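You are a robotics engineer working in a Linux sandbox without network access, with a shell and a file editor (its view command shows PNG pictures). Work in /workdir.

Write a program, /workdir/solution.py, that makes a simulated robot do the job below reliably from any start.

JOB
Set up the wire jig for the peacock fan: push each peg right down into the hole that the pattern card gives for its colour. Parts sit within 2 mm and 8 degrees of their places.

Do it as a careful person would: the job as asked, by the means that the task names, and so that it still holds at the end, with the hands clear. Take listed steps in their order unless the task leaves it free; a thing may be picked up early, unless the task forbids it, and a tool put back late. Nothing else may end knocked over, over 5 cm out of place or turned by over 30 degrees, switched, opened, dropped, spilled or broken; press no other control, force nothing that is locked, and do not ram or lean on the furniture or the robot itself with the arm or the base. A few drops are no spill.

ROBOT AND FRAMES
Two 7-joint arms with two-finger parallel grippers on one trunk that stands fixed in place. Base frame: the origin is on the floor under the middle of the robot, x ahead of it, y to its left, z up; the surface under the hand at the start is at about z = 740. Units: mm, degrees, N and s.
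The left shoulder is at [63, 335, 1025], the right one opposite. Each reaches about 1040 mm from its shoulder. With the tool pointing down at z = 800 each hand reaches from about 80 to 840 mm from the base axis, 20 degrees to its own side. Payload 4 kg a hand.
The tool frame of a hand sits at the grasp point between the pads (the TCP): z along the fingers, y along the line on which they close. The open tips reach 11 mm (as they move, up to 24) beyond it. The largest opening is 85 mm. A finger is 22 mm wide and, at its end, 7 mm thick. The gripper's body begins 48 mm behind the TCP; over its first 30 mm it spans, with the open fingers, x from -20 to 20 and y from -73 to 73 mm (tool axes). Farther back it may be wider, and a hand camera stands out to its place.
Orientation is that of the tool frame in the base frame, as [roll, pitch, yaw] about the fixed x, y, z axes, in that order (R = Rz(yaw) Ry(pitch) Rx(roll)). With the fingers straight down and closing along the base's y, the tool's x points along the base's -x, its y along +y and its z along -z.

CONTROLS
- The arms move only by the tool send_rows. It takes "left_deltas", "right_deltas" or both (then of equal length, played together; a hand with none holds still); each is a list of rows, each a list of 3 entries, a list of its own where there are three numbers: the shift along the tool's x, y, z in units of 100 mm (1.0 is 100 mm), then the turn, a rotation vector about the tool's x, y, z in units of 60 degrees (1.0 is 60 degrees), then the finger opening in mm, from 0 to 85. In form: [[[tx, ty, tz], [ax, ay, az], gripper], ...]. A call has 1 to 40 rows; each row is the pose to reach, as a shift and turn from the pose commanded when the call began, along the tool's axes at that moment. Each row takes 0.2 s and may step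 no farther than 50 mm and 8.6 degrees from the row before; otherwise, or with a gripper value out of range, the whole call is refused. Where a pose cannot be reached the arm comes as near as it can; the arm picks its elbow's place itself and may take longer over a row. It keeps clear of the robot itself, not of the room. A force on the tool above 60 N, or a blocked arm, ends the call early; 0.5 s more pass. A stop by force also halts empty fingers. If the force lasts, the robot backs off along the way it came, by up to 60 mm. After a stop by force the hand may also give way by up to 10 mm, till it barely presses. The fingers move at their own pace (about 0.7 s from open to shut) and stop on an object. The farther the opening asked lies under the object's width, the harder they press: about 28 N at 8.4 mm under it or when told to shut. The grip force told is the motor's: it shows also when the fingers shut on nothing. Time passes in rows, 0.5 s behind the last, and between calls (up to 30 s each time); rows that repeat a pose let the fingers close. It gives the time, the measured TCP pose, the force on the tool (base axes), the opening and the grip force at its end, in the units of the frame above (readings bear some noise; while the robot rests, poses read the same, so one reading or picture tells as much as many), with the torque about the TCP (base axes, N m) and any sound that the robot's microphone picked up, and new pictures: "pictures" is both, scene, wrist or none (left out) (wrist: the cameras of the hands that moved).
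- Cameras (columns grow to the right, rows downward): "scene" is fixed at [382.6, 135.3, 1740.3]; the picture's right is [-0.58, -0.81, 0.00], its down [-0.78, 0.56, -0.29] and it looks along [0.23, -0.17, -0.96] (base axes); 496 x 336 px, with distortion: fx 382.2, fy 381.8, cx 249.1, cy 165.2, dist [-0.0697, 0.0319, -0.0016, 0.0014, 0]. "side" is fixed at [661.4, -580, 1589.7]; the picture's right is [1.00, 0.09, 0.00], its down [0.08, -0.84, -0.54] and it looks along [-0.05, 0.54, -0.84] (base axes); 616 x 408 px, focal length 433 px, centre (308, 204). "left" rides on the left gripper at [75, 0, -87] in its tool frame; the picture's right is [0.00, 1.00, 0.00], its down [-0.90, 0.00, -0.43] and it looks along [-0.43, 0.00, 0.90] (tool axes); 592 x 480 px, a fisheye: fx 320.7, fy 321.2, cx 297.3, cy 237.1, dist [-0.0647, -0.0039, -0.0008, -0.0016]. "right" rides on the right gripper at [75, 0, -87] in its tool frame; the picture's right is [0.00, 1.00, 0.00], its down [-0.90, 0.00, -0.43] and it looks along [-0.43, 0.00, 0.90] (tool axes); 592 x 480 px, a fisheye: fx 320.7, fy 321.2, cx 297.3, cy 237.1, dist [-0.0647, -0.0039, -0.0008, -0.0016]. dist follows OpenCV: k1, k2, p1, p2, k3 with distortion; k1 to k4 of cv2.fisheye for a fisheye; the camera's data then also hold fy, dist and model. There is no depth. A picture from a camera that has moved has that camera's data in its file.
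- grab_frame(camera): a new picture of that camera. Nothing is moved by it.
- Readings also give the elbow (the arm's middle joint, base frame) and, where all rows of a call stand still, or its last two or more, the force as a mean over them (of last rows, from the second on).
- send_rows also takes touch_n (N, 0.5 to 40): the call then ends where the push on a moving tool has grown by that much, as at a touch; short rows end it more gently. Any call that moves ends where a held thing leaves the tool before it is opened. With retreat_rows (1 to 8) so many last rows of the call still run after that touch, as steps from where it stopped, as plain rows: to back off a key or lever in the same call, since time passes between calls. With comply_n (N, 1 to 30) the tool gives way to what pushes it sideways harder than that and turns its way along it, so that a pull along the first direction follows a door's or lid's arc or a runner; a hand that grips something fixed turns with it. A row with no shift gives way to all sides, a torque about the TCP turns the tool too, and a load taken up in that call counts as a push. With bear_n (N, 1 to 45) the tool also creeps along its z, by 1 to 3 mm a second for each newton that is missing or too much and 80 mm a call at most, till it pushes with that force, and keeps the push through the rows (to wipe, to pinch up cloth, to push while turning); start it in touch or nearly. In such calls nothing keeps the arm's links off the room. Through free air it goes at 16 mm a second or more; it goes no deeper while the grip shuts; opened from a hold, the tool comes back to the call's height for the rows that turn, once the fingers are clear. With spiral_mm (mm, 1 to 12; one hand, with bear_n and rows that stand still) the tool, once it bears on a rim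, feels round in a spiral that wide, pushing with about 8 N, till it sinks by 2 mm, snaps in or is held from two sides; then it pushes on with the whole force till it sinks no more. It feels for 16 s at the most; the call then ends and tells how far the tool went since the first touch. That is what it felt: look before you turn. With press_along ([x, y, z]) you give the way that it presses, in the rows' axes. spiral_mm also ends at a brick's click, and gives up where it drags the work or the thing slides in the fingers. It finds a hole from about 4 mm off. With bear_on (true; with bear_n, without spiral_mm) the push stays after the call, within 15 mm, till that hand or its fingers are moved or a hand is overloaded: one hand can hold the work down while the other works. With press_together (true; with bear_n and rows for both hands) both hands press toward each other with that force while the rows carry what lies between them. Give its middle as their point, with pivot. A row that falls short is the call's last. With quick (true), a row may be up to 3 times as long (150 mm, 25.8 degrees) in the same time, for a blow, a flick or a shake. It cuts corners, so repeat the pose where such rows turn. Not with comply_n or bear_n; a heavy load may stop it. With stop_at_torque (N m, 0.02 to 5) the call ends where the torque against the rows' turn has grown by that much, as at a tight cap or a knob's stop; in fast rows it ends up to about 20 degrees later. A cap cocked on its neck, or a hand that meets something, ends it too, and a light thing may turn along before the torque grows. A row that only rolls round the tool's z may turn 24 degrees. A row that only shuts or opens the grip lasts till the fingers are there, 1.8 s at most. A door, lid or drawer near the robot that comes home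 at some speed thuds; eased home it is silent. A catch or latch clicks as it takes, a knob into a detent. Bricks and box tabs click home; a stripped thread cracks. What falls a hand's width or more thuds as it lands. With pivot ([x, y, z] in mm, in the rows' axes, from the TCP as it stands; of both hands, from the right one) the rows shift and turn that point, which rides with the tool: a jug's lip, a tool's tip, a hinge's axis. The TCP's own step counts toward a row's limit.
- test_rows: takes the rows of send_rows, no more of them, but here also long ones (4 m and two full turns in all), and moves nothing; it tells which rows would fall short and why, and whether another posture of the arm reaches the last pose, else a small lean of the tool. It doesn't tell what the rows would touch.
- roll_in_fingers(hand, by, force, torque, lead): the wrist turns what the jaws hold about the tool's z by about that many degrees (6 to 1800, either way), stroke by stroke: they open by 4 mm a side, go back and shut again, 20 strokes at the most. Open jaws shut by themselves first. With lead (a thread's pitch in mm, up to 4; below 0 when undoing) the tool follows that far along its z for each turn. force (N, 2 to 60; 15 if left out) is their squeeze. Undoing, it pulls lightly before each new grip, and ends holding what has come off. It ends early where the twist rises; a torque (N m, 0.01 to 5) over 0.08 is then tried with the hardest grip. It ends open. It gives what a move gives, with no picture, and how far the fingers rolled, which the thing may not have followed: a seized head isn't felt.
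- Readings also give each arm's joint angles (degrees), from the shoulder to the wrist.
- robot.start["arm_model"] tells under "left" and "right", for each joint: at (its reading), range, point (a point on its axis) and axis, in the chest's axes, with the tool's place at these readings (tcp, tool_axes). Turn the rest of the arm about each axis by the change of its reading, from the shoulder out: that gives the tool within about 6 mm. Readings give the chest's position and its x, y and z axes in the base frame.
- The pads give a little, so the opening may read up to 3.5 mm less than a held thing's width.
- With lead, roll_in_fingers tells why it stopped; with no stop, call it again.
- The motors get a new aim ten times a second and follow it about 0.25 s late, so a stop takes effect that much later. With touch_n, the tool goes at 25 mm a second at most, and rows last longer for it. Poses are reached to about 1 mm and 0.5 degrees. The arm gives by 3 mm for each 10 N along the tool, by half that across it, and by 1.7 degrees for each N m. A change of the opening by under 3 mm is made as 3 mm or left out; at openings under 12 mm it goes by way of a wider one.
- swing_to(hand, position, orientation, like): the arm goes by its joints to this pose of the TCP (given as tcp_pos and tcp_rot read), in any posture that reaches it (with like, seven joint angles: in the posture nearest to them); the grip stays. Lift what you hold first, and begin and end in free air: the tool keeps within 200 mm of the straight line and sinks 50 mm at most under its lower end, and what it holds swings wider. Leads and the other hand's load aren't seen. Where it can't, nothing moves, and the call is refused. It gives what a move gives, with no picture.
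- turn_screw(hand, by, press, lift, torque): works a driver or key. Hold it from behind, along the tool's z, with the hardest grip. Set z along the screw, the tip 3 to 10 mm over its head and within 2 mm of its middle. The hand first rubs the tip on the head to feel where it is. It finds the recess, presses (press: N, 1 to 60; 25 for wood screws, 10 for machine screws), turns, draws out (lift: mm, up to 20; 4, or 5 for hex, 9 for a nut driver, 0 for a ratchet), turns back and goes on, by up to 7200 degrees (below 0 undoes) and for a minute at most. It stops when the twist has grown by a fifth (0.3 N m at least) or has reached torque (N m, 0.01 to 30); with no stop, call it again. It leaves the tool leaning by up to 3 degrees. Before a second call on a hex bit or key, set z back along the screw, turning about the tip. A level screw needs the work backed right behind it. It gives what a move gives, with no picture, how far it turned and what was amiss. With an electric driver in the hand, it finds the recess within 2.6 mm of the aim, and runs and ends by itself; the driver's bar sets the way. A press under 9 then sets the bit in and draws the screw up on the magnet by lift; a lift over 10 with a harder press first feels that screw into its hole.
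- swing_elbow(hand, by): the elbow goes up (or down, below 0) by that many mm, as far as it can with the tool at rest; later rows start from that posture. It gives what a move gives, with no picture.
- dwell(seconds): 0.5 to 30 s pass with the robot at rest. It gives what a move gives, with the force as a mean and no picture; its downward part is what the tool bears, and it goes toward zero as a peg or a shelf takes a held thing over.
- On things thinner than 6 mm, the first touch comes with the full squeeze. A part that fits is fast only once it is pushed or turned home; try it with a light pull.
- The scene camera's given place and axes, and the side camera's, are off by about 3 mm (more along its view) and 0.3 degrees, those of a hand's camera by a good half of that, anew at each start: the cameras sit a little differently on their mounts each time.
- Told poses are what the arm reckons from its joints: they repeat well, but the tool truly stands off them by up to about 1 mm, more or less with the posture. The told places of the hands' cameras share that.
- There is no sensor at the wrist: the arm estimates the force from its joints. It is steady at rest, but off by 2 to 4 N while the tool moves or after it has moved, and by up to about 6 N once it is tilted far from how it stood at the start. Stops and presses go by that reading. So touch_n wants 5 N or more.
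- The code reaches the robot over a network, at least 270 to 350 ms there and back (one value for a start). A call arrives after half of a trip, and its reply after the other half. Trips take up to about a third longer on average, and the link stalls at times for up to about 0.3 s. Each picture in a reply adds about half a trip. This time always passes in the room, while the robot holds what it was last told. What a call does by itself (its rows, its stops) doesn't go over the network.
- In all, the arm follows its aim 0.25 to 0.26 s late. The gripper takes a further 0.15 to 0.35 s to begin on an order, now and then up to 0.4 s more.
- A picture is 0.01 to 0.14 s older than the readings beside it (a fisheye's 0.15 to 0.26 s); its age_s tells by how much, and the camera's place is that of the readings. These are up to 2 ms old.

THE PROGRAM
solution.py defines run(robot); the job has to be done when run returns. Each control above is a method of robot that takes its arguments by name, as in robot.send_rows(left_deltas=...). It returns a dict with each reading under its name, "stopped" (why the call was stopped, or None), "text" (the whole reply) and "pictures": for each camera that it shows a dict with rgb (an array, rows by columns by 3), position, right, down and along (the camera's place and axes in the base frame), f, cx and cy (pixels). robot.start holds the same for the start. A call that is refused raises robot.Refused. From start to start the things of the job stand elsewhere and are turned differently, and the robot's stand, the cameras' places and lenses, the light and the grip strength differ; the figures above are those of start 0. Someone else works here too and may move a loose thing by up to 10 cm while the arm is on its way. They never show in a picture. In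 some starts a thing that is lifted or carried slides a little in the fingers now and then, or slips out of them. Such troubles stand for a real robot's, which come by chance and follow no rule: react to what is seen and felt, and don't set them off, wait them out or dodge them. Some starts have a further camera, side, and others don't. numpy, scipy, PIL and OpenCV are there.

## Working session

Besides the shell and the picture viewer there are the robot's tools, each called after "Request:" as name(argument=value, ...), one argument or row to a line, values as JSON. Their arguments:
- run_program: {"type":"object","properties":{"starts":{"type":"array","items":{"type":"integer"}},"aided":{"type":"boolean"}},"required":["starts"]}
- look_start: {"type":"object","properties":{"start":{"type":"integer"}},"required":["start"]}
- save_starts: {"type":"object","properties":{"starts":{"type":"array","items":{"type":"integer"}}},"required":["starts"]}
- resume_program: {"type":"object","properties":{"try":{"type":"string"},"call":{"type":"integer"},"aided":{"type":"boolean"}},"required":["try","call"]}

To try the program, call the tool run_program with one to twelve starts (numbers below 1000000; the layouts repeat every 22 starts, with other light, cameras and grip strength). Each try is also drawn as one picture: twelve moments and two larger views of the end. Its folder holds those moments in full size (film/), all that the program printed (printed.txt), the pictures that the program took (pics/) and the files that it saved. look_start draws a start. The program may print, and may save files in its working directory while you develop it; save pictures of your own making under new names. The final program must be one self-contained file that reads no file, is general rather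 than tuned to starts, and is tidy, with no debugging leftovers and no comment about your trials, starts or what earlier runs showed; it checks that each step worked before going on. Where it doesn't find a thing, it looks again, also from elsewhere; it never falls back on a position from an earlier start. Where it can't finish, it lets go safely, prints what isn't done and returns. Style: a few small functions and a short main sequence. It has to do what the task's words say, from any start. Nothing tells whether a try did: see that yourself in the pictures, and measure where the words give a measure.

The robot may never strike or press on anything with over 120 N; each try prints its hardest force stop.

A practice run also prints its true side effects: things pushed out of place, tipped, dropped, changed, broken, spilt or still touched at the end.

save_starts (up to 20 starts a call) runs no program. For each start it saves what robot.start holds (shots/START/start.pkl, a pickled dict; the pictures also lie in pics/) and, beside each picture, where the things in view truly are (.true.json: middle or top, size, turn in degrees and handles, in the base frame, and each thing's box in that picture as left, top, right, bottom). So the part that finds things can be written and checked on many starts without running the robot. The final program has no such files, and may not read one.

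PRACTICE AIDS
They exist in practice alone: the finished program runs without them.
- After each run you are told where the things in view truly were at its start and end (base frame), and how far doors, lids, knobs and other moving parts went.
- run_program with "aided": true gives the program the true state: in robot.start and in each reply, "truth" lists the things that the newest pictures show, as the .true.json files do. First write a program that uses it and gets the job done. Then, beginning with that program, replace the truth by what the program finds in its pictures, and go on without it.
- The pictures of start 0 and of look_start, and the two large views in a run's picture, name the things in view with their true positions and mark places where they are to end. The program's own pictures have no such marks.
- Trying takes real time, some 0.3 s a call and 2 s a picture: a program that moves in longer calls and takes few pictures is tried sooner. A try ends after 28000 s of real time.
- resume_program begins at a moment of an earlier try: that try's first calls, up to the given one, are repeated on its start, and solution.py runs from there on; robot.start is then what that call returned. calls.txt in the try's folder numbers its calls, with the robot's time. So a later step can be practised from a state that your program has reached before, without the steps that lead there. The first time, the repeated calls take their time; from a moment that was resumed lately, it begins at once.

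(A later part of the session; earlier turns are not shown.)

```bash
cd /workdir && sed -n 421,830p solution.py
```

```text
        answer = np.linalg.solve(system, ((weights * wanted) @ model + prior * (0, 0, z or 0, 0))[..., None])[..., 0]
        agreement = 1 / (1 + ((answer @ model.T - wanted) / 0.8)**2)
    misfit = np.average(-np.log(agreement), 1, trust)
    return misfit.min(), answer[misfit.argmin(), :3], axes[misfit.argmin()]


def pin_contrast(blobs, centre, axis):
    """How plainly a pin stands out at that end of the body: greyer than its flanks, and lighter or darker."""
    line, contrast = centre + np.outer(HALF_BODY + np.arange(2, 10), axis), []
    for blob in blobs:
        aside = np.outer((-1.5, 0, 1.5, -4.5, 4.5), unit(np.cross(axis, blob.ray) + 1e-6))
        logs = np.log(blob.view.sample(blob.view.rgb, line + aside[:, None]) + 6)
        pin, flanks = logs[:3, None], logs[3:]
        greyer = np.ptp(flanks, axis=-1) - np.ptp(pin, axis=-1)
        apart = np.minimum(greyer, 3 * greyer) + abs(pin - flanks).mean(-1)
        contrast.append(apart.min(1).max(0).clip(0, 0.4).mean())
    return np.mean(contrast)


def fit_peg(blobs):
    """The peg that the blobs show, upright, on its head, lying or leaning, and its misfit."""
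    level = at_level(heading(np.arange(180)), 0)
    leaning = unit(np.concatenate([level[::6] * way + rise * UP for way in (1, -1) for rise in (0.35, 0.7, 1.3, 2.5)]))
    standing, lying = fit_body(blobs, UP[None]), fit_body(blobs, level)
    crosswise = fit_body(blobs, level[abs(level @ lying[2]) < 0.5])
    options = [(standing[0] - 0.2, standing[0], standing[1], -UP)]
    for (misfit, centre, axis), doubt in ((standing, 0), (lying, 0), (crosswise, 0), (fit_body(blobs, leaning), 0.2)):
        for way in (axis, -axis):
            options.append((misfit + doubt - pin_contrast(blobs, centre, way), misfit, centre, way))
    _, misfit, centre, axis = min(options, key=lambda option: option[0])
    return misfit, Peg(blobs[0].colour, centre, axis)


def crossing(blobs):
    """The point nearest to the blobs' rays."""
    across = [np.eye(3) - np.outer(blob.ray, blob.ray) for blob in blobs]
    return np.linalg.solve(sum(across), sum(a @ blob.eye for a, blob in zip(across, blobs)))


def find_pegs(views):
    """The pegs that two or more of the views agree on; the well fitting ones have the first claim to a blob."""
    blobs = [blob for view in views for blob in view.blobs()]
    groups = set()
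    for first, second in combinations(blobs, 2):
        if first.colour == second.colour and first.ray @ second.ray < 0.99:
            point = crossing([first, second])
            if TABLE < point[2] < TABLE + 45 and first.shows(point) and second.shows(point):
                groups.add(tuple(i for i, b in enumerate(blobs) if b.colour == first.colour and b.shows(point)))
    pegs, used = [], set()
    for limit, group in product((1.0, 1.6), sorted(groups, key=lambda group: (-len(group), group))):
        if not used & set(group):
            misfit, peg = fit_peg([blobs[i] for i in group])
            if misfit < limit and all(peg.gap(other) > 12 for other in pegs):
                pegs.append(peg)
                used |= set(group)
    return pegs


def find_again(view, peg):
    """The peg's exact place by one more view, or None where it is no longer there."""
    blobs = [blob for blob in view.blobs([peg.colour]) if blob.shows(peg.centre, 6)]
    if len(blobs) != 1:
        return None
    misfit, centre, _ = fit_body(blobs, peg.axis[None], peg.centre[2])
    return Peg(peg.colour, centre, peg.axis) if misfit < 1.6 else None


# ---------------------------------------------------------------- the room

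class Room:
    """What is known of the table."""
    CORNER, SHAPE, CELL = 250 - 700j, (1400, 800), 5

    def __init__(self, card, pattern):
        self.card, self.pattern = card, pattern
        self.jig, self.blocks, self.pegs, self.filled = None, [], [], set()
        rows, columns = np.indices(self.SHAPE)
        self.places = self.CORNER + columns + 1j * rows
        slope = CARD_BAR_Z + 8 + card.local(self.places).imag * np.tan(CARD_SLOPE)
        self.card_heights = np.where(self.under_card(self.places), np.maximum(slope, JIG_TOP), TABLE)
        self.clutter = np.zeros(self.SHAPE, bool)

    def under_card(self, places, margin=0):
        return self.card.covers(places - self.card.turn * CARD_MIDDLE, CARD_HALF + margin * (1 + 1j))

    def cells(self, places):
        offset = places - self.CORNER + (0.5 + 0.5j)
        return (np.clip(offset.imag.astype(int), 0, self.SHAPE[0] - 1),
                np.clip(offset.real.astype(int), 0, self.SHAPE[1] - 1))

    def note_clutter(self, views):
        """Marks the broad patches of the table that show no bare wood and are neither jig nor card."""
        places = self.places[2::self.CELL, 2::self.CELL]
        points = at_level(places, TABLE + 5)
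        seen = np.array([view.clear(view.pixels(points)) for view in views])
        bare = seen & np.array([view.sample(view.scores["wood"], points) > 0 for view in views])
        known = self.jig.covers(places, JIG_HALF + 8 + 8j) | self.under_card(places, 20)
        covered = seen.any(0) & ~bare.any(0) & ~known
        covered = cv2.dilate(cv2.morphologyEx(covered.astype(np.uint8), cv2.MORPH_OPEN, disc(4)), disc(1))
        self.clutter = np.kron(covered, np.ones((self.CELL, self.CELL))) > 0

    def pegs_in(self, views):
        """The pegs that the views show, without the card's discs and patches on other things."""
        pegs = find_pegs(views)
        merged = [seat for seat in map(self.seat, self.filled) if all(seat.gap(peg) > 13 for peg in pegs)
                  and 2 * sum(view.has_colour_on(seat) for view in views) >= len(views)]
        if merged:
            for view in views:
                view.hide(merged)
            pegs = find_pegs(views) + merged
        pegs = [peg for peg in pegs if not self.under_card(flat(peg.centre))]
        return [peg for peg in pegs if peg.centre[2] < BLOCK_TOP or not self.clutter[self.cells(flat(peg.centre))]]

    def other_pegs(self, peg):
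        """All pegs, loose or set, but that one."""
        return [other for other in [*self.pegs, *map(self.seat, self.filled)] if other is not peg]

    def boards(self):
        return [(self.jig, JIG_HALF, JIG_TOP)] * bool(self.jig) + [(b, BLOCK_HALF, BLOCK_TOP) for b in self.blocks]

    def settled(self, peg):
        """The peg at the height at which it must rest there: lying, on its head, in a hole or on its pin."""
        tops = [top for board, half, top in self.boards() if board.covers(flat(peg.centre), half)]
        surface = max(tops, default=TABLE)
        rests = {0: [peg.radius], 1: [HALF_BODY], -1: [HALF_BODY] * bool(tops) + [HALF_BODY + PIN]}
        for z in rests.get(peg.axis[2], []):
            if abs(surface + z - peg.centre[2]) < (7 if peg.upright else 5):
                return Peg(peg.colour, at_level(flat(peg.centre), surface + z), peg.axis)
        return peg

    def seat(self, hole):
        """The peg as it shall stand in that hole."""
        return Peg(self.pattern[hole], at_level(self.jig.place(JIG_HOLES[hole]), JIG_TOP + HALF_BODY), -UP)

    def is_seated(self, peg, hole):
        seat = self.seat(hole)
        return peg.colour == seat.colour and peg.stands_on(JIG_TOP) and abs(flat(peg.centre - seat.centre)) < 8

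    def note_pegs(self, pegs):
        """Takes the pegs in, as set or as loose, in place of those known there."""
        for peg in pegs:
            holes = {hole for hole in self.pattern if self.is_seated(peg, hole)}
            self.pegs = [known for known in self.pegs if known.gap(peg) > 13]
            self.filled |= holes
            if not holes:
                self.pegs.append(self.settled(peg))

    def note_blocks(self, blocks):
        self.blocks = [old for old in self.blocks if all(abs(old.centre - new.centre) > 150 for new in blocks)] + blocks

    def open_holes(self, colour=None):
        return [hole for hole in self.pattern if hole not in self.filled and colour in (None, self.pattern[hole])]

    def leeway(self, colour):
        """The narrowest gap that the pattern leaves beside a peg of that colour."""
        return min(abs(JIG_HOLES[one] - JIG_HOLES[other]) - RADIUS[colour] - RADIUS[self.pattern[other]]
                   for one, other in product(self.pattern, repeat=2) if one != other and self.pattern[one] == colour)

    def relief(self, without=None):
        """For each of the FITS a map of the height of everything but that peg, widened by its margin."""
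        heights = np.maximum(self.card_heights, np.where(self.clutter, CLUTTER_TOP, TABLE)).astype(np.float32)
        shapes = [at_level(board.place(np.array([half, -half.conjugate(), -half, half.conjugate()])), top)
                  for board, half, top in self.boards()]
        for points in shapes + [part for peg in self.other_pegs(without) for part in peg.parts()]:
            layer = np.zeros(self.SHAPE, np.uint8)
            cv2.fillConvexPoly(layer, cv2.convexHull(np.stack(self.cells(flat(points))[::-1], 1).astype(np.int32)), 1)
            heights[layer > 0] = np.maximum(heights[layer > 0], points[:, 2].max())
        return [cv2.dilate(heights, disc(margin)) for _, margin, _, _ in FITS]

    def headroom(self, heights, points):
        """How far the points stay above the map."""
        return (points[:, 2] - heights[self.cells(flat(points))]).min()


# ---------------------------------------------------------------- the arms

@dataclass
class Pose:
    position: np.ndarray
    axes: np.ndarray

    def raised(self, by):
        return Pose(self.position + by * UP, self.axes)

    def place(self, points):
        """Points given in the tool's frame, in the base frame."""
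        return self.position + points @ self.axes.T

    def relative(self, peg):
        """A peg given in the base frame, in the tool's frame."""
        return Peg(peg.colour, (peg.centre - self.position) @ self.axes, peg.axis @ self.axes)


def tool_axes(yaw, lean, roll=0.0):
    """The tool's axes; its camera stands out toward yaw, and its fingers point that way by lean."""
    return Rotation.from_euler("xyz", [180 + roll, -lean, yaw], degrees=True).as_matrix()


def box_points(low, high, step):
    counts = np.ceil(np.subtract(high, low) / step).astype(int) + 1
    points = np.array(list(product(*map(np.linspace, low, high, counts))))
    return points[((points == low) | (points == high)).any(1)]


@lru_cache
def hand_points(opening):
    """Points on the hand's outside, in the tool's frame."""
    inner = opening / 2
    half = np.concatenate([box_points((-11, inner, 16), (11, inner + 7, TIP), 4),
                           box_points((-11, inner, -17), (11, inner + 13, 17), 6),
                           box_points((-18, 0, -48), (18, inner + 32, -17), 11),
                           box_points((-22, 0, -80), (22, 73, -48), 13),
                           box_points((-57, 0, -125), (40, 44, -81), 15),
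                           box_points((64, 0, -120), (100, 16, -85), 12),
                           box_points((-48, 0, -200), (72, 48, -125), 25)])
    return np.concatenate([half, half * (1, -1, 1)])


class Arm:
    def __init__(self, robot, name):
        self.robot, self.name, self.side = robot, name, 1 if name == "left" else -1
        model = robot.start["arm_model"][name]
        origin, chest = np.array(robot.start["chest position"]), np.array(robot.start["chest axes"]).T
        self.zero, self.limits = np.array(model["at"]), np.array(model["range"])
        self.joint_points = origin + np.array(model["point"]) @ chest.T
        self.joint_axes = np.array(model["axis"]) @ chest.T
        self.zero_pose = Pose(origin + chest @ model["tcp"], chest @ np.array(model["tool_axes"]).T)
        self.shoulder = self.joint_points[1]
        self.home = Pose(np.array([430, self.side * 335, 950.0]), tool_axes(0, 0))
        self.mount, self.opening, self.held = np.zeros(6), OPEN, None
        self.note(robot.start)

    def note(self, reply, aim=None):
        """Takes the readings. Rows count from the commanded pose, which is kept track of in aim."""
        self.joints, self.width = np.array(reply[f"{self.name}_joint angles"]), reply[f"{self.name}_grip_width"]
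        axes = Rotation.from_euler("xyz", reply[f"{self.name}_tcp_rot"], degrees=True).as_matrix()
        self.aim = self.pose = Pose(np.array(reply[f"{self.name}_tcp_pos"], float), axes)
        if aim:
            turn = Rotation.from_matrix(axes.T @ aim.axes).as_rotvec(degrees=True)
            self.aim = Pose(self.pose.position + 0.7 * np.clip(aim.position - self.pose.position, -1.5, 1.5),
                            axes @ Rotation.from_rotvec(0.7 * np.clip(turn, -0.6, 0.6), degrees=True).as_matrix())

    def bearing(self, points):
        return np.angle(flat(points - self.shoulder), deg=True)

    def is_at(self, pose):
        return norm(pose.position - self.aim.position) < 2 and np.allclose(pose.axes, self.aim.axes, atol=0.02)

    def is_twisted(self):
        return abs(self.joints[2]) > 45 or abs(self.joints[4]) > 70

    def is_home(self):
        return norm(self.pose.position - self.home.position) < 10 and not self.is_twisted()

    def height_over(self, pose):
        return self.pose.position[2] - pose.position[2]

    def angles(self, pose):
        """Yaw, lean and roll, the yaw within half a turn of the way the arm points."""
        roll, pitch, yaw = Rotation.from_matrix(pose.axes).as_euler("xyz", degrees=True)
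        bearing = self.bearing(pose.position)
        return np.array([bearing + wrapped(yaw - bearing), -pitch, wrapped(roll - 180)])

    def steps(self, start, goal, stride):
        shift, turn = goal.position - start.position, self.angles(goal) - self.angles(start)
        count = int(max(norm(shift) / stride, norm(turn) / 6.4)) + 1
        return [Pose(start.position + share * shift, tool_axes(*(self.angles(start) + share * turn)))
                for share in np.arange(1, count + 1) / count]

    def links(self, joints):
        """The tool's pose and each joint's point and axis at these angles."""
        turns = Rotation.from_rotvec(self.joint_axes * (joints - self.zero)[:, None], degrees=True).as_matrix()
        turn, shift, points, axes = np.eye(3), np.zeros(3), [], []
        for own, point, axis in zip(turns, self.joint_points, self.joint_axes):
            points.append(turn @ point + shift)
            axes.append(turn @ axis)
            turn, shift = turn @ own, shift + turn @ (point - own @ point)
        tool = Pose(turn @ self.zero_pose.position + shift, turn @ self.zero_pose.axes)
        return tool, np.array(points), np.array(axes)

    def foresee(self, poses, joints=None):
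        """The joint angles after rows through the poses; None if a joint runs out or the elbow swings wide."""
        joints = self.joints if joints is None else joints
        for goal in poses:
            for step in self.steps(self.links(joints)[0], goal, 40) + [goal]:
                pose, points, axes = self.links(joints)
                jacobian = np.vstack([np.cross(axes, pose.position - points).T, 300 * axes.T])
                turn = Rotation.from_matrix(step.axes @ pose.axes.T).as_rotvec()
                error = np.append(step.position - pose.position, 300 * turn)
                joints = joints + np.degrees(jacobian.T @ np.linalg.solve(jacobian @ jacobian.T + np.eye(6), error))
                within = (joints > self.limits[:, 0] + 3) & (joints < self.limits[:, 1] - 3)
                if not within.all() or abs(points[:, 1]).max() > ARM_ROOM or points[3, 2] < self.shoulder[2] - 20:
                    return None
            if norm(error) > 10:
                return None
        return joints

    def rows(self, poses, **options):
        rows = [[((pose.position - self.aim.position) @ self.aim.axes / 100).tolist(),
                 (Rotation.from_matrix(self.aim.axes.T @ pose.axes).as_rotvec(degrees=True) / 60).tolist(),
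                 self.opening] for pose in poses]
        try:
            reply = self.robot.send_rows(**{f"{self.name}_deltas": rows}, **options)
        except self.robot.Refused as refusal:
            raise Trouble(f"a move was refused ({refusal})") from None
        self.note(reply, None if reply["stopped"] or "bear_n" in options else poses[-1])
        return reply["stopped"]

    def feel(self, goal, stride, touch=None):
        """Goes straight toward the goal; tells whether something stopped the hand on the way."""
        poses = self.steps(self.aim, goal, stride)
        options = {"touch_n": touch} if touch else {}
        return any(self.rows(poses[first:first + 40], **options) for first in range(0, len(poses), 40))

    def move(self, goal, stride=45):
        stopped = self.feel(goal, stride)
        if not stopped and norm(goal.position - self.pose.position) > 3:
            stopped = self.feel(goal, stride)
        if self.held and not self.holds():
            raise Trouble("the peg slipped out")
        if stopped or norm(goal.position - self.pose.position) > 6:
            raise Trouble(f"the {self.name} hand did not get where it was sent")

    def rise(self):
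        """Lifts a hand that is down among the things."""
        if self.aim.position[2] < TABLE + 100:
            self.feel(self.aim.raised(min(TABLE + 110 - self.aim.position[2], HOVER)), 20)

    def grip(self, opening):
        if opening != self.opening:
            self.opening = float(opening)
            self.rows([self.aim] * 3)

    def press(self, force, **options):
        """Bears straight down on what is under the held peg."""
        return self.rows([self.aim] * 4, bear_n=force, press_along=(-UP @ self.aim.axes).tolist(), **options)

    def holds(self):
        return self.held is not None and self.width > self.opening + 3

    def go_home(self):
        """Swings to the resting pose with the elbow up, if the other arm leaves room for that."""
        with suppress(self.robot.Refused):
            self.note(self.robot.swing_to(hand=self.name, position=self.home.position.tolist(),
                                          orientation=[180, 0, 0], like=HOME_JOINTS))

    def look(self):
        return View(self.robot.grab_frame(camera=self.name)["pictures"][self.name], self.mount)

    def viewpoint(self, target, distance, lean=None, aside=0):
        """The pose from which the camera sees the target just over the fingers."""
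        if lean is None:
            lean = np.interp(abs(flat(target - self.shoulder)), (250, 320, 480, 750), (-10, 0, 15, 30))
        axes = tool_axes(self.bearing(target), lean)
        return Pose(target - axes @ (CAMERA + distance * SIGHT + (0, aside, 0)), axes)


# ---------------------------------------------------------------- planning

@dataclass
class Reach:
    """A pose at which the fingers take or leave the peg, their opening there, and the peg in the tool's frame."""
    pose: Pose
    opening: float
    held: Peg
    peg: Peg


def extent(held):
    """How far the peg stands out from its middle toward the pads: at its head's end and at its pin's."""
    along, across = abs(held.axis[1]), np.hypot(held.axis[0], held.axis[2])
    body = HALF_BODY * along + held.radius * across
    return body, max(body, (HALF_BODY + PIN) * along + 2 * across)


def span(held):
    """How far apart the peg keeps the pads."""
    return sum(extent(held))


def side_holds(colour, slants):
    """Ways to hold a body that slants from the fingers by those angles: cost, peg in the tool's frame, and how
    far the fingertips stand out from its middle, along its axis and across it."""
    for slant, shift, depth in product(np.radians(slants), np.arange(-10, 11.0), np.arange(-10, 10.0)):
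        axis, centre = np.array([-np.sin(slant), 0, np.cos(slant)]), np.array([shift, 0, TIP + depth])
        line = centre + np.outer(np.arange(0.25 - HALF_BODY, HALF_BODY, 0.5), axis)
        contact = np.sum((abs(line[:, 0]) < 10.5) & (line[:, 2] < TIP - 1)) / 2
        if contact >= 6:
            corners = np.array([(-11, 0, TIP), (11, 0, TIP)]) - centre
            along, across = (corners @ axis).max(), (corners @ unit(UP - axis * axis[2])).max()
            yield 30 / contact + 0.01 * shift**2, Peg(colour, centre, axis), along, across


def level_holds(colour, turns):
    """Ways to hold a peg that lies square to the fingers and is turned against the pads by those angles."""
    for turn, shift, depth in product(turns, (-8, -6, -3, 0, 3, 6, 8), (3, 4, 5, 6, 8)):
        held = Peg(colour, np.array([shift, 0.0, TIP - depth]), at_level(heading(turn), 0))
        held.centre[1] = np.sign(turn) * np.subtract(*extent(held)) / 2
        yield 5 + 4 / depth + abs(shift) / 4, held


@lru_cache
def setting_holds(colour):
    """Holds that are firm enough to push a peg home, with the fingertips clear of the jig."""
    return [(cost + 3 * abs(held.axis[0]), held) for cost, held, along, _ in side_holds(colour, (15, 25))
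            if along <= HALF_BODY - 4.5]


@lru_cache
def standing_holds(colour):
```

```bash
cd /workdir && sed -n 831,1300p solution.py; cat dev/chk.py; ls
```

```text
    """Holds in which a peg can be stood on its pin."""
    return [(cost + abs(held.axis[0]), held) for cost, held, along, _ in side_holds(colour, (15, 25, 35, 45))
            if along <= HALF_BODY + 3]


@lru_cache
def laying_holds(colour):
    """Holds in which a peg can be laid on the table: by its sides or else by its ends."""
    slants = [way * slant for way in (1, -1) for slant in (60, 70, 80, 90, 100, 110, 120, 135)]
    sides = [(cost + 2 * abs(held.axis[2]), held) for cost, held, _, across in side_holds(colour, slants)
             if across <= RADIUS[colour] - 1]
    return sides + list(level_holds(colour, (90, -90)))


@lru_cache
def skew_holds(colour):
    """Holds across the corners, for a peg that lies close against something; it may turn as the jaws shut."""
    turns = [turn for turn in range(-165, 180, 15) if turn % 90]
    return [(cost + 4 * abs(held.axis[1]), held) for cost, held in level_holds(colour, turns)]


def strain(arm, positions, axes):
    """How awkward the poses are for the arm; infinite where they are out of the question."""
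    stretch = norm(positions - WRIST * axes[..., 2] - arm.shoulder, axis=-1)
    outward = heading(arm.bearing(positions))
    twist, sideways = abs(np.angle(flat(axes[..., 0]) / outward, deg=True)), abs((flat(axes[..., 2]) / outward).imag)
    cost = (twist / 90 + 3 * sideways + 5 * abs(axes[..., 2, 1])
            + np.maximum(stretch - 680, 0) / 20 + np.maximum(330 - stretch, 0) / 30)
    return np.where((stretch > 270) & (stretch < 724) & (axes[..., 2, 2] < -0.65) & (twist < 165), cost, np.inf)


def reaches(arm, room, relief, pegs, holds, slack=0.0, limit=np.inf):
    """Yields, best first, the ways to have one of the (cost, peg) in one of the (cost, hold) with the hand clear."""
    if not pegs:
        return
    (peg_costs, pegs), (hold_costs, holds) = zip(*pegs), zip(*holds)
    spins = Rotation.from_rotvec(np.outer(np.arange(0, 360, 7.5), UP), degrees=True).as_matrix()
    axes = (frames(np.array([peg.axis for peg in pegs]))[:, None, None] @ spins[:, None]
            @ frames(np.array([held.axis for held in holds]), -UP).transpose(0, 2, 1))
    positions = (np.array([peg.centre for peg in pegs])[:, None, None]
                 - np.einsum("pshij,hj->pshi", axes, np.array([held.centre for held in holds])))
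    costs = strain(arm, positions, axes)
    costs = np.where(costs < limit, costs, np.inf) + np.array(peg_costs)[:, None, None] + hold_costs
    costs = costs[..., None] + [fit[3] for fit in FITS]
    done = set()
    for p, s, h, f in zip(*np.unravel_index(np.argsort(costs, axis=None)[:np.isfinite(costs).sum()], costs.shape)):
        key, (spare, _, gap, _) = (p, s, *holds[h].axis), FITS[f]
        pose, opening = Pose(positions[p, s, h], axes[p, s, h]), span(holds[h]) + spare
        if key not in done and room.headroom(relief[f], pose.place(hand_points(opening))) + slack >= gap:
            done.add(key)
            yield Reach(pose, opening, holds[h], pegs[p])


def has_room(room, relief, peg):
    return room.headroom(relief[-1], peg.parts()[0]) > -1


def seats(arm, room, relief, held):
    """Yields the ways to set the held peg; holes on the arm's own side and far from it come first."""
    pegs = [peg for peg in map(room.seat, room.open_holes(held.colour)) if has_room(room, relief, peg)]
    pegs = [(-(arm.side * peg.centre[1] + 0.6 * peg.centre[0]) / 25, peg) for peg in pegs]
    return reaches(arm, room, relief, pegs, [(0, held)], slack=2)


def free_spots(arm, room, relief):
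    """Places on the table near the robot with nothing around them."""
    around = np.outer((0, 15, 30, 45), heading(np.arange(0, 360, 20))).ravel()
    spots = [complex(x, arm.side * y) for x, y in product(range(370, 531, 40), range(70, 371, 60))]
    return [spot for spot in spots if room.headroom(relief[0], at_level(spot + around, TABLE)) >= 0]


def stands(arm, room, relief, held):
    """Yields the ways to stand the held peg on its pin on the table."""
    centres = [at_level(spot, TABLE + HALF_BODY + PIN) for spot in free_spots(arm, room, relief)]
    pegs = [(0, Peg(held.colour, centre, -UP)) for centre in centres]
    return reaches(arm, room, relief, pegs, [(0, held)], slack=3)


def rests(arm, room, relief, held):
    """Yields the ways to lay the held peg on the table, at best so that it can be stood up from there."""
    body = hand_points(OPEN)[hand_points(OPEN)[:, 2] < -20] - (0, 0, TIP)
    pegs = []
    for spot, turn in product(free_spots(arm, room, relief), range(-180, 180, 15)):
        centre = at_level(spot, TABLE + held.radius)
        yaw = arm.bearing(centre) + turn
        axes = tool_axes(yaw, -45)
        cramped = room.headroom(relief[0], centre + body @ axes.T) < 4
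        cost = min(strain(arm, centre - TIP * axes[:, 2], axes) + abs(turn) / 60 + 8 * cramped, 8 + abs(turn) / 60)
        pegs.append((cost, Peg(held.colour, centre, at_level(-heading(yaw), 0))))
    return reaches(arm, room, relief, pegs, [(0, held)], slack=3)


def route(arm, room, relief, start, goal, opening, held=None):
    """Poses that lead from the start to the goal, or to the nearest free pose above it, over everything."""
    points = np.concatenate([hand_points(opening), *(held.parts() if held else [])])
    heights = np.maximum(relief[0], BLOCK_TOP + 2 * HALF_BODY) + 15
    path = arm.steps(start, goal, 10)
    lacks = [max(-room.headroom(heights, pose.place(points)), 0) for pose in path]
    level = max([pose.position[2] + lack for pose, lack in zip(path, lacks) if lack], default=0)
    poses = [pose.raised(level - pose.position[2]) for pose in (start, goal) if level > pose.position[2] + 1]
    return poses + [goal.raised(lacks[-1])]


def foresee_reach(arm, room, relief, reach, joints, held=None):
    """The joint angles after a visit to the reach from above, or None where the arm can't follow."""
    above = reach.pose.raised(HOVER)
    poses = route(arm, room, relief, arm.links(joints)[0], above, reach.opening if held else OPEN, held)
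    return arm.foresee(poses + [reach.pose, above], joints)


def choose_place(arm, room, relief, places, held, joints):
    """The best of the places for the held peg that the arm can get to, or None."""
    for place in islice(places(arm, room, relief, held), 20):
        if foresee_reach(arm, room, relief, place, joints, held) is not None:
            return place
    return None


def choose_grasp(arm, room, peg):
    """A grasp from which the peg can be set, or else put down better, and the kind of place that it is for."""
    relief = room.relief(without=peg)
    if not peg.upright:
        ways = [(standing_holds, stands, 2.5), (laying_holds, rests, np.inf), (standing_holds, stands, np.inf),
                (skew_holds, rests, np.inf)]
    elif any(abs(spot - flat(peg.centre)) < 10 for spot in free_spots(arm, room, relief)):
        ways = [(setting_holds, seats, np.inf)]
    else:
        ways = [(setting_holds, seats, np.inf), (standing_holds, stands, np.inf)]
    for holds, places, limit in ways:
        for grasp in islice(reaches(arm, room, relief, [(0, peg)], holds(peg.colour), limit=limit), 30):
            joints = foresee_reach(arm, room, relief, grasp, arm.joints)
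            if joints is not None and choose_place(arm, room, relief, places, grasp.held, joints):
                return grasp, places
    raise Trouble(f"the {arm.name} hand has no way to take the {peg.colour} peg")


# ---------------------------------------------------------------- moving about and looking

def way_to(arm, room, goal):
    """The poses that lead to the goal, or None if the arm can't follow them."""
    poses = route(arm, room, room.relief(), arm.aim, goal, arm.opening, arm.held)
    return None if arm.foresee(poses) is None else poses


def travel(arm, room, goal):
    poses = way_to(arm, room, goal)
    if not poses and not arm.held:
        park(arm, room)
        poses = way_to(arm, room, goal)
    if not poses:
        raise OutOfReach(f"the {arm.name} arm can't get there")
    for pose in poses:
        if not arm.is_at(pose):
            arm.move(pose, 25 if arm.held else 45)


def park(arm, room):
    """Takes the hand out of the way and gives the arm its usual posture back."""
    upward = arm.aim.raised(max(arm.home.position[2] - arm.aim.position[2], 0))
    for pose in way_to(arm, room, arm.home) or [upward]:
        if not arm.is_at(pose):
            arm.feel(pose, 45)
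    if not arm.is_home():
        arm.go_home()


def get_ready(arms):
    """Brings both arms home; a hand that is far out comes in first, so that it swings clear of any wall."""
    for arm in arms:
        if abs(arm.pose.position[1]) > 400:
            arm.feel(Pose(arm.pose.position * (1, 0, 1) + arm.home.position * (0, 1, 0), arm.pose.axes), 45)
    for arm in arms + arms:
        if not arm.is_home():
            arm.go_home()


def views_from(arm, room, poses):
    """Yields a picture from each of the poses that the arm can get to."""
    for pose in poses:
        with suppress(OutOfReach):
            travel(arm, room, pose)
            yield arm.look()


def read_card(arms):
    """The card's place and its pattern, once two looks agree on that."""
    patterns = []
    for (x, y), arm in product(((570, 100), (570, 0), (530, 210), (510, 50)), arms):
        arm.move(Pose(np.array([x, arm.side * y, 1060.0]), tool_axes(-15 * arm.side, 55)))
        card, pattern = read_pattern(arm.look()) or (None, None)
        arm.move(arm.home)
        if pattern and pattern in patterns:
            return card, pattern
        patterns.append(pattern)
    raise Trouble("the pattern card could not be read")


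def locate_jig(arm, room):
    """Looks for the jig, first from close to where it was last, then from higher up."""
    looks = [(room.jig.centre, 190, 15), (room.jig.centre, 300, None)] if room.jig else []
    looks += [(complex(x, arm.side * y), 300, None) for x, y in ((620, 40), (540, -50), (700, 100))]
    poses = [arm.viewpoint(at_level(place, JIG_TOP), distance, lean) for place, distance, lean in looks]
    for view in views_from(arm, room, poses):
        if jig := find_jig([view], room.jig):
            room.jig = jig
            return
    raise Trouble("the jig was not found")


def calibrate(arm, room):
    """Finds how the hand's camera truly sits, by rolling the hand over the jig."""
    locate_jig(arm, room)
    middle = at_level(room.jig.centre, JIG_TOP)
    axes = tool_axes(arm.bearing(middle), 15)
    rolls = Rotation.from_rotvec(np.outer((-65, 0, 65), UP), degrees=True).as_matrix()
    views = views_from(arm, room, [Pose(middle - 150 * axes[:, 2], axes @ roll) for roll in rolls])
    views = [view for view in views if room.jig.matches(find_jig([view], room.jig), 15)]
    if len(views) > 1:
        arm.mount = mount_error(views, room.jig)
    park(arm, room)


def survey(arms, room, shift):
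    """Finds everything anew from high up; shift moves the viewpoints."""
    views = []
    for arm in arms:
        park(arm, room)
    for arm in arms:
        poses = [arm.viewpoint(at_level(place + shift, TABLE) * (1, arm.side, 1), 385, lean) for place, lean in SURVEY]
        views += views_from(arm, room, poses)
        park(arm, room)
    room.jig = find_jig(views, room.jig) or room.jig
    room.note_clutter(views)
    pegs = room.pegs_in(views)
    room.note_blocks(find_blocks(views, pegs, room.jig))
    room.pegs, room.filled = [], set()
    room.note_pegs(pegs)


def examine(arm, room, lead):
    """Looks from close by at where a peg should be, and gives it as it truly is."""
    poses = [arm.viewpoint(lead.centre, 200, aside=arm.side * aside) for aside in (40, -40, -120, -200)]
    views = list(islice(views_from(arm, room, poses), 2))
    if len(views) < 2:
        raise Trouble(f"the {arm.name} arm can't get a look at the {lead.colour} peg")
    pegs = room.pegs_in(views)
    room.note_blocks(find_blocks(views, pegs, room.jig))
    room.pegs = [peg for peg in room.pegs if peg is not lead]
    room.note_pegs([peg for peg in pegs if peg.gap(lead) < 130])
    near = [peg for peg in room.pegs if peg.colour == lead.colour and peg.gap(lead) < 40]
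    if not near:
        raise Trouble(f"the {lead.colour} peg is not where it was seen")
    return min(near, key=lead.gap)


# ---------------------------------------------------------------- handling the pegs

def take(arm, room, peg, grasp):
    travel(arm, room, grasp.pose.raised(HOVER))
    view = arm.look()
    view.hide(room.other_pegs(peg))
    seen = find_again(view, peg)
    if not seen:
        raise Trouble(f"the {peg.colour} peg is no longer where it was")
    goal = Pose(grasp.pose.position + seen.centre - peg.centre, grasp.pose.axes)
    arm.grip(grasp.opening)
    arm.move(goal.raised(40))
    if arm.feel(goal, 4, touch=7):
        if arm.height_over(goal) > 3:
            raise Trouble("the fingers met something on the way to the peg")
        arm.move(arm.aim.raised(1.5))
    held = arm.pose.relative(seen)
    room.pegs.remove(peg)
    arm.grip(2 * peg.radius - 9)
    if not 2 * peg.radius - 4.5 < arm.width < span(grasp.held) + 2.5:
        arm.grip(grasp.opening)
        raise Trouble(f"the fingers missed the {peg.colour} peg")
    arm.held = Peg(peg.colour, held.centre * (1, 0, 1) + grasp.held.centre * (0, 1, 0), grasp.held.axis)
    arm.move(goal.raised(15), 5)
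    arm.move(goal.raised(HOVER), 20)


def let_go(arm, opening):
    arm.held = None
    arm.grip(opening)
    arm.move(arm.aim.raised(HOVER), 20)
    arm.grip(OPEN)


def put_down(arm, room, places):
    """Lowers the held peg till it touches one of the places, and gives it as it should be there."""
    rest = choose_place(arm, room, room.relief(), places, arm.held, arm.joints)
    if not rest:
        raise Trouble(f"there is no place to put the {arm.held.colour} peg down")
    travel(arm, room, rest.pose.raised(HOVER))
    if not arm.feel(rest.pose.raised(6), 5, touch=7):
        arm.feel(rest.pose.raised(-PIN - 2), 1.2, touch=5)
    room.pegs.append(rest.peg)
    let_go(arm, rest.opening)
    return rest.peg


def push_home(arm, room):
    """Lowers the held peg into a hole for its colour, feeling for it if need be, and presses it right down."""
    locate_jig(arm, room)
    seat = choose_place(arm, room, room.relief(), seats, arm.held, arm.joints)
    if not seat:
        raise Trouble(f"no hole for the {arm.held.colour} peg can be reached")
    hole = next(hole for hole in room.pattern if room.is_seated(seat.peg, hole))
    travel(arm, room, seat.pose.raised(HOVER))
    arm.move(seat.pose.raised(40))
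    if not arm.feel(seat.pose.raised(PIN + 4), 4, touch=7):
        arm.feel(seat.pose.raised(-1), 1.5, touch=5)
    for force, search in ((10, {}), (PUSH, {"spiral_mm": 5})):
        if 4 < arm.height_over(seat.pose) < PIN + 7:
            arm.press(force, **search)
    if arm.height_over(seat.pose) > 6:
        raise Trouble(f"the {arm.held.colour} peg did not go into {hole_name(hole)}")
    arm.press(PUSH)
    let_go(arm, seat.opening)
    if not find_again(arm.look(), room.seat(hole)):
        raise Trouble(f"the {room.pattern[hole]} peg does not stand in {hole_name(hole)}")
    room.filled.add(hole)


def set_peg(arms, arm, room, peg):
    """Sets the peg, after putting it down as often as it takes to have it upright."""
    for _ in range(8):
        for each in arms:
            if each is not arm or each.is_twisted():
                park(each, room)
        peg = examine(arm, room, peg)
        grasp, places = choose_grasp(arm, room, peg)
        take(arm, room, peg, grasp)
        if places is seats:
            return push_home(arm, room)
        peg = put_down(arm, room, places)
    raise Trouble(f"the {peg.colour} peg would not stand up")


def recover(arm, room):
    """Lifts the hand clear and puts down what it still holds: on a free spot, or else gently where it is."""
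    arm.rise()
    if arm.holds():
        with suppress(Trouble):
            put_down(arm, room, stands if arm.held.axis[2] > 0.7 else rests)
    if arm.holds():
        arm.feel(arm.aim.raised(TABLE - arm.aim.position[2]), 4, touch=5)
        arm.grip(span(arm.held) + 8)
    arm.held = None
    arm.rise()
    arm.grip(OPEN)


# ---------------------------------------------------------------- the job

def next_job(arms, room, failures):
    """The arm and the peg to go on with, or None. Pegs that lie on the jig come first, then those whose holes
    will be the hardest to get at. A peg that gave trouble waits, and then gets the other arm."""
    def doubt(arm, peg):
        across = arm.side * (peg.centre[1] - room.jig.centre.imag) < 0
        return 1.5 * across + sum(arm is who and peg.gap(what) < 15 for who, what in failures)

    def rank(job):
        arm, peg = job
        return (doubt(arm, peg), not room.jig.covers(flat(peg.centre), JIG_HALF), room.leeway(peg.colour) > 22,
                -arm.side, not peg.upright, peg.centre[0])

    jobs = [job for job in product(arms, room.pegs) if room.open_holes(job[1].colour) and doubt(*job) < 4]
    return min(jobs, key=rank, default=None)


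def set_loose_pegs(arms, room, failures):
    while job := next_job(arms, room, failures):
        arm, peg = job
        failures.append(job)
        set_peg(arms, arm, room, peg)
        failures.pop()


def fill_jig(arms, room):
    """Surveys the table and sets what is loose, till a survey shows the jig complete or several show no way on."""
    failures, fruitless = [], 0
    for turn in range(30):
        try:
            survey(arms, room, 30 * heading(140 * turn) * (turn > 0))
            fruitless = 0 if next_job(arms, room, failures) else fruitless + 1
            if not room.open_holes() or fruitless == 4:
                return
            set_loose_pegs(arms, room, failures)
        except Trouble as trouble:
            print(f"Looking again: {trouble}.")
            for arm in arms:
                recover(arm, room)
    for arm in arms:
        park(arm, room)


def run(robot):
    arms = [Arm(robot, "left"), Arm(robot, "right")]
    try:
        get_ready(arms)
        room = Room(*read_card(arms))
        for arm in arms:
            calibrate(arm, room)
    except Trouble as trouble:
        print(f"Not done: no peg is set, because {trouble}.")
        return
    fill_jig(arms, room)
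    missing = [f"{room.pattern[hole]} in {hole_name(hole)}" for hole in room.open_holes()]
    print(f"Not done: {', '.join(missing)}." if missing else f"Done: all {len(room.pattern)} pegs are set.")
import sys,re,numpy as np
H={'blue':['C5'],'gold':'D3 E4 E6 D7'.split(),'teal':'D1 F2 G5 F8 D9'.split(),'purple':'B2 A4 A6 B8'.split()}
order=[c for c in H for _ in H[c]]
for line in sys.stdin:
    if not line.strip(): continue
    name,rest=line.split(':'); v=[float(x) for x in re.findall(r'-?\d+\.?\d*',rest)]
    c,t=complex(v[0],v[1]),np.exp(1j*np.radians(v[2])); P=np.array(v[3:]).reshape(-1,2); assert len(P)==14
    used=set(); worst=0
    for col,p in zip(order,P):
        d={h:abs(c+t*22*complex(int(h[1])-5,ord(h[0])-68)-complex(*p)) for h in H[col]}
        h=min(d,key=d.get); used.add(h); worst=max(worst,d[h])
    print(name,len(used),'holes, worst %.1f mm'%worst)
dev
pics
runs
shots
solution.py
src
src_v012
start0
tmp
```

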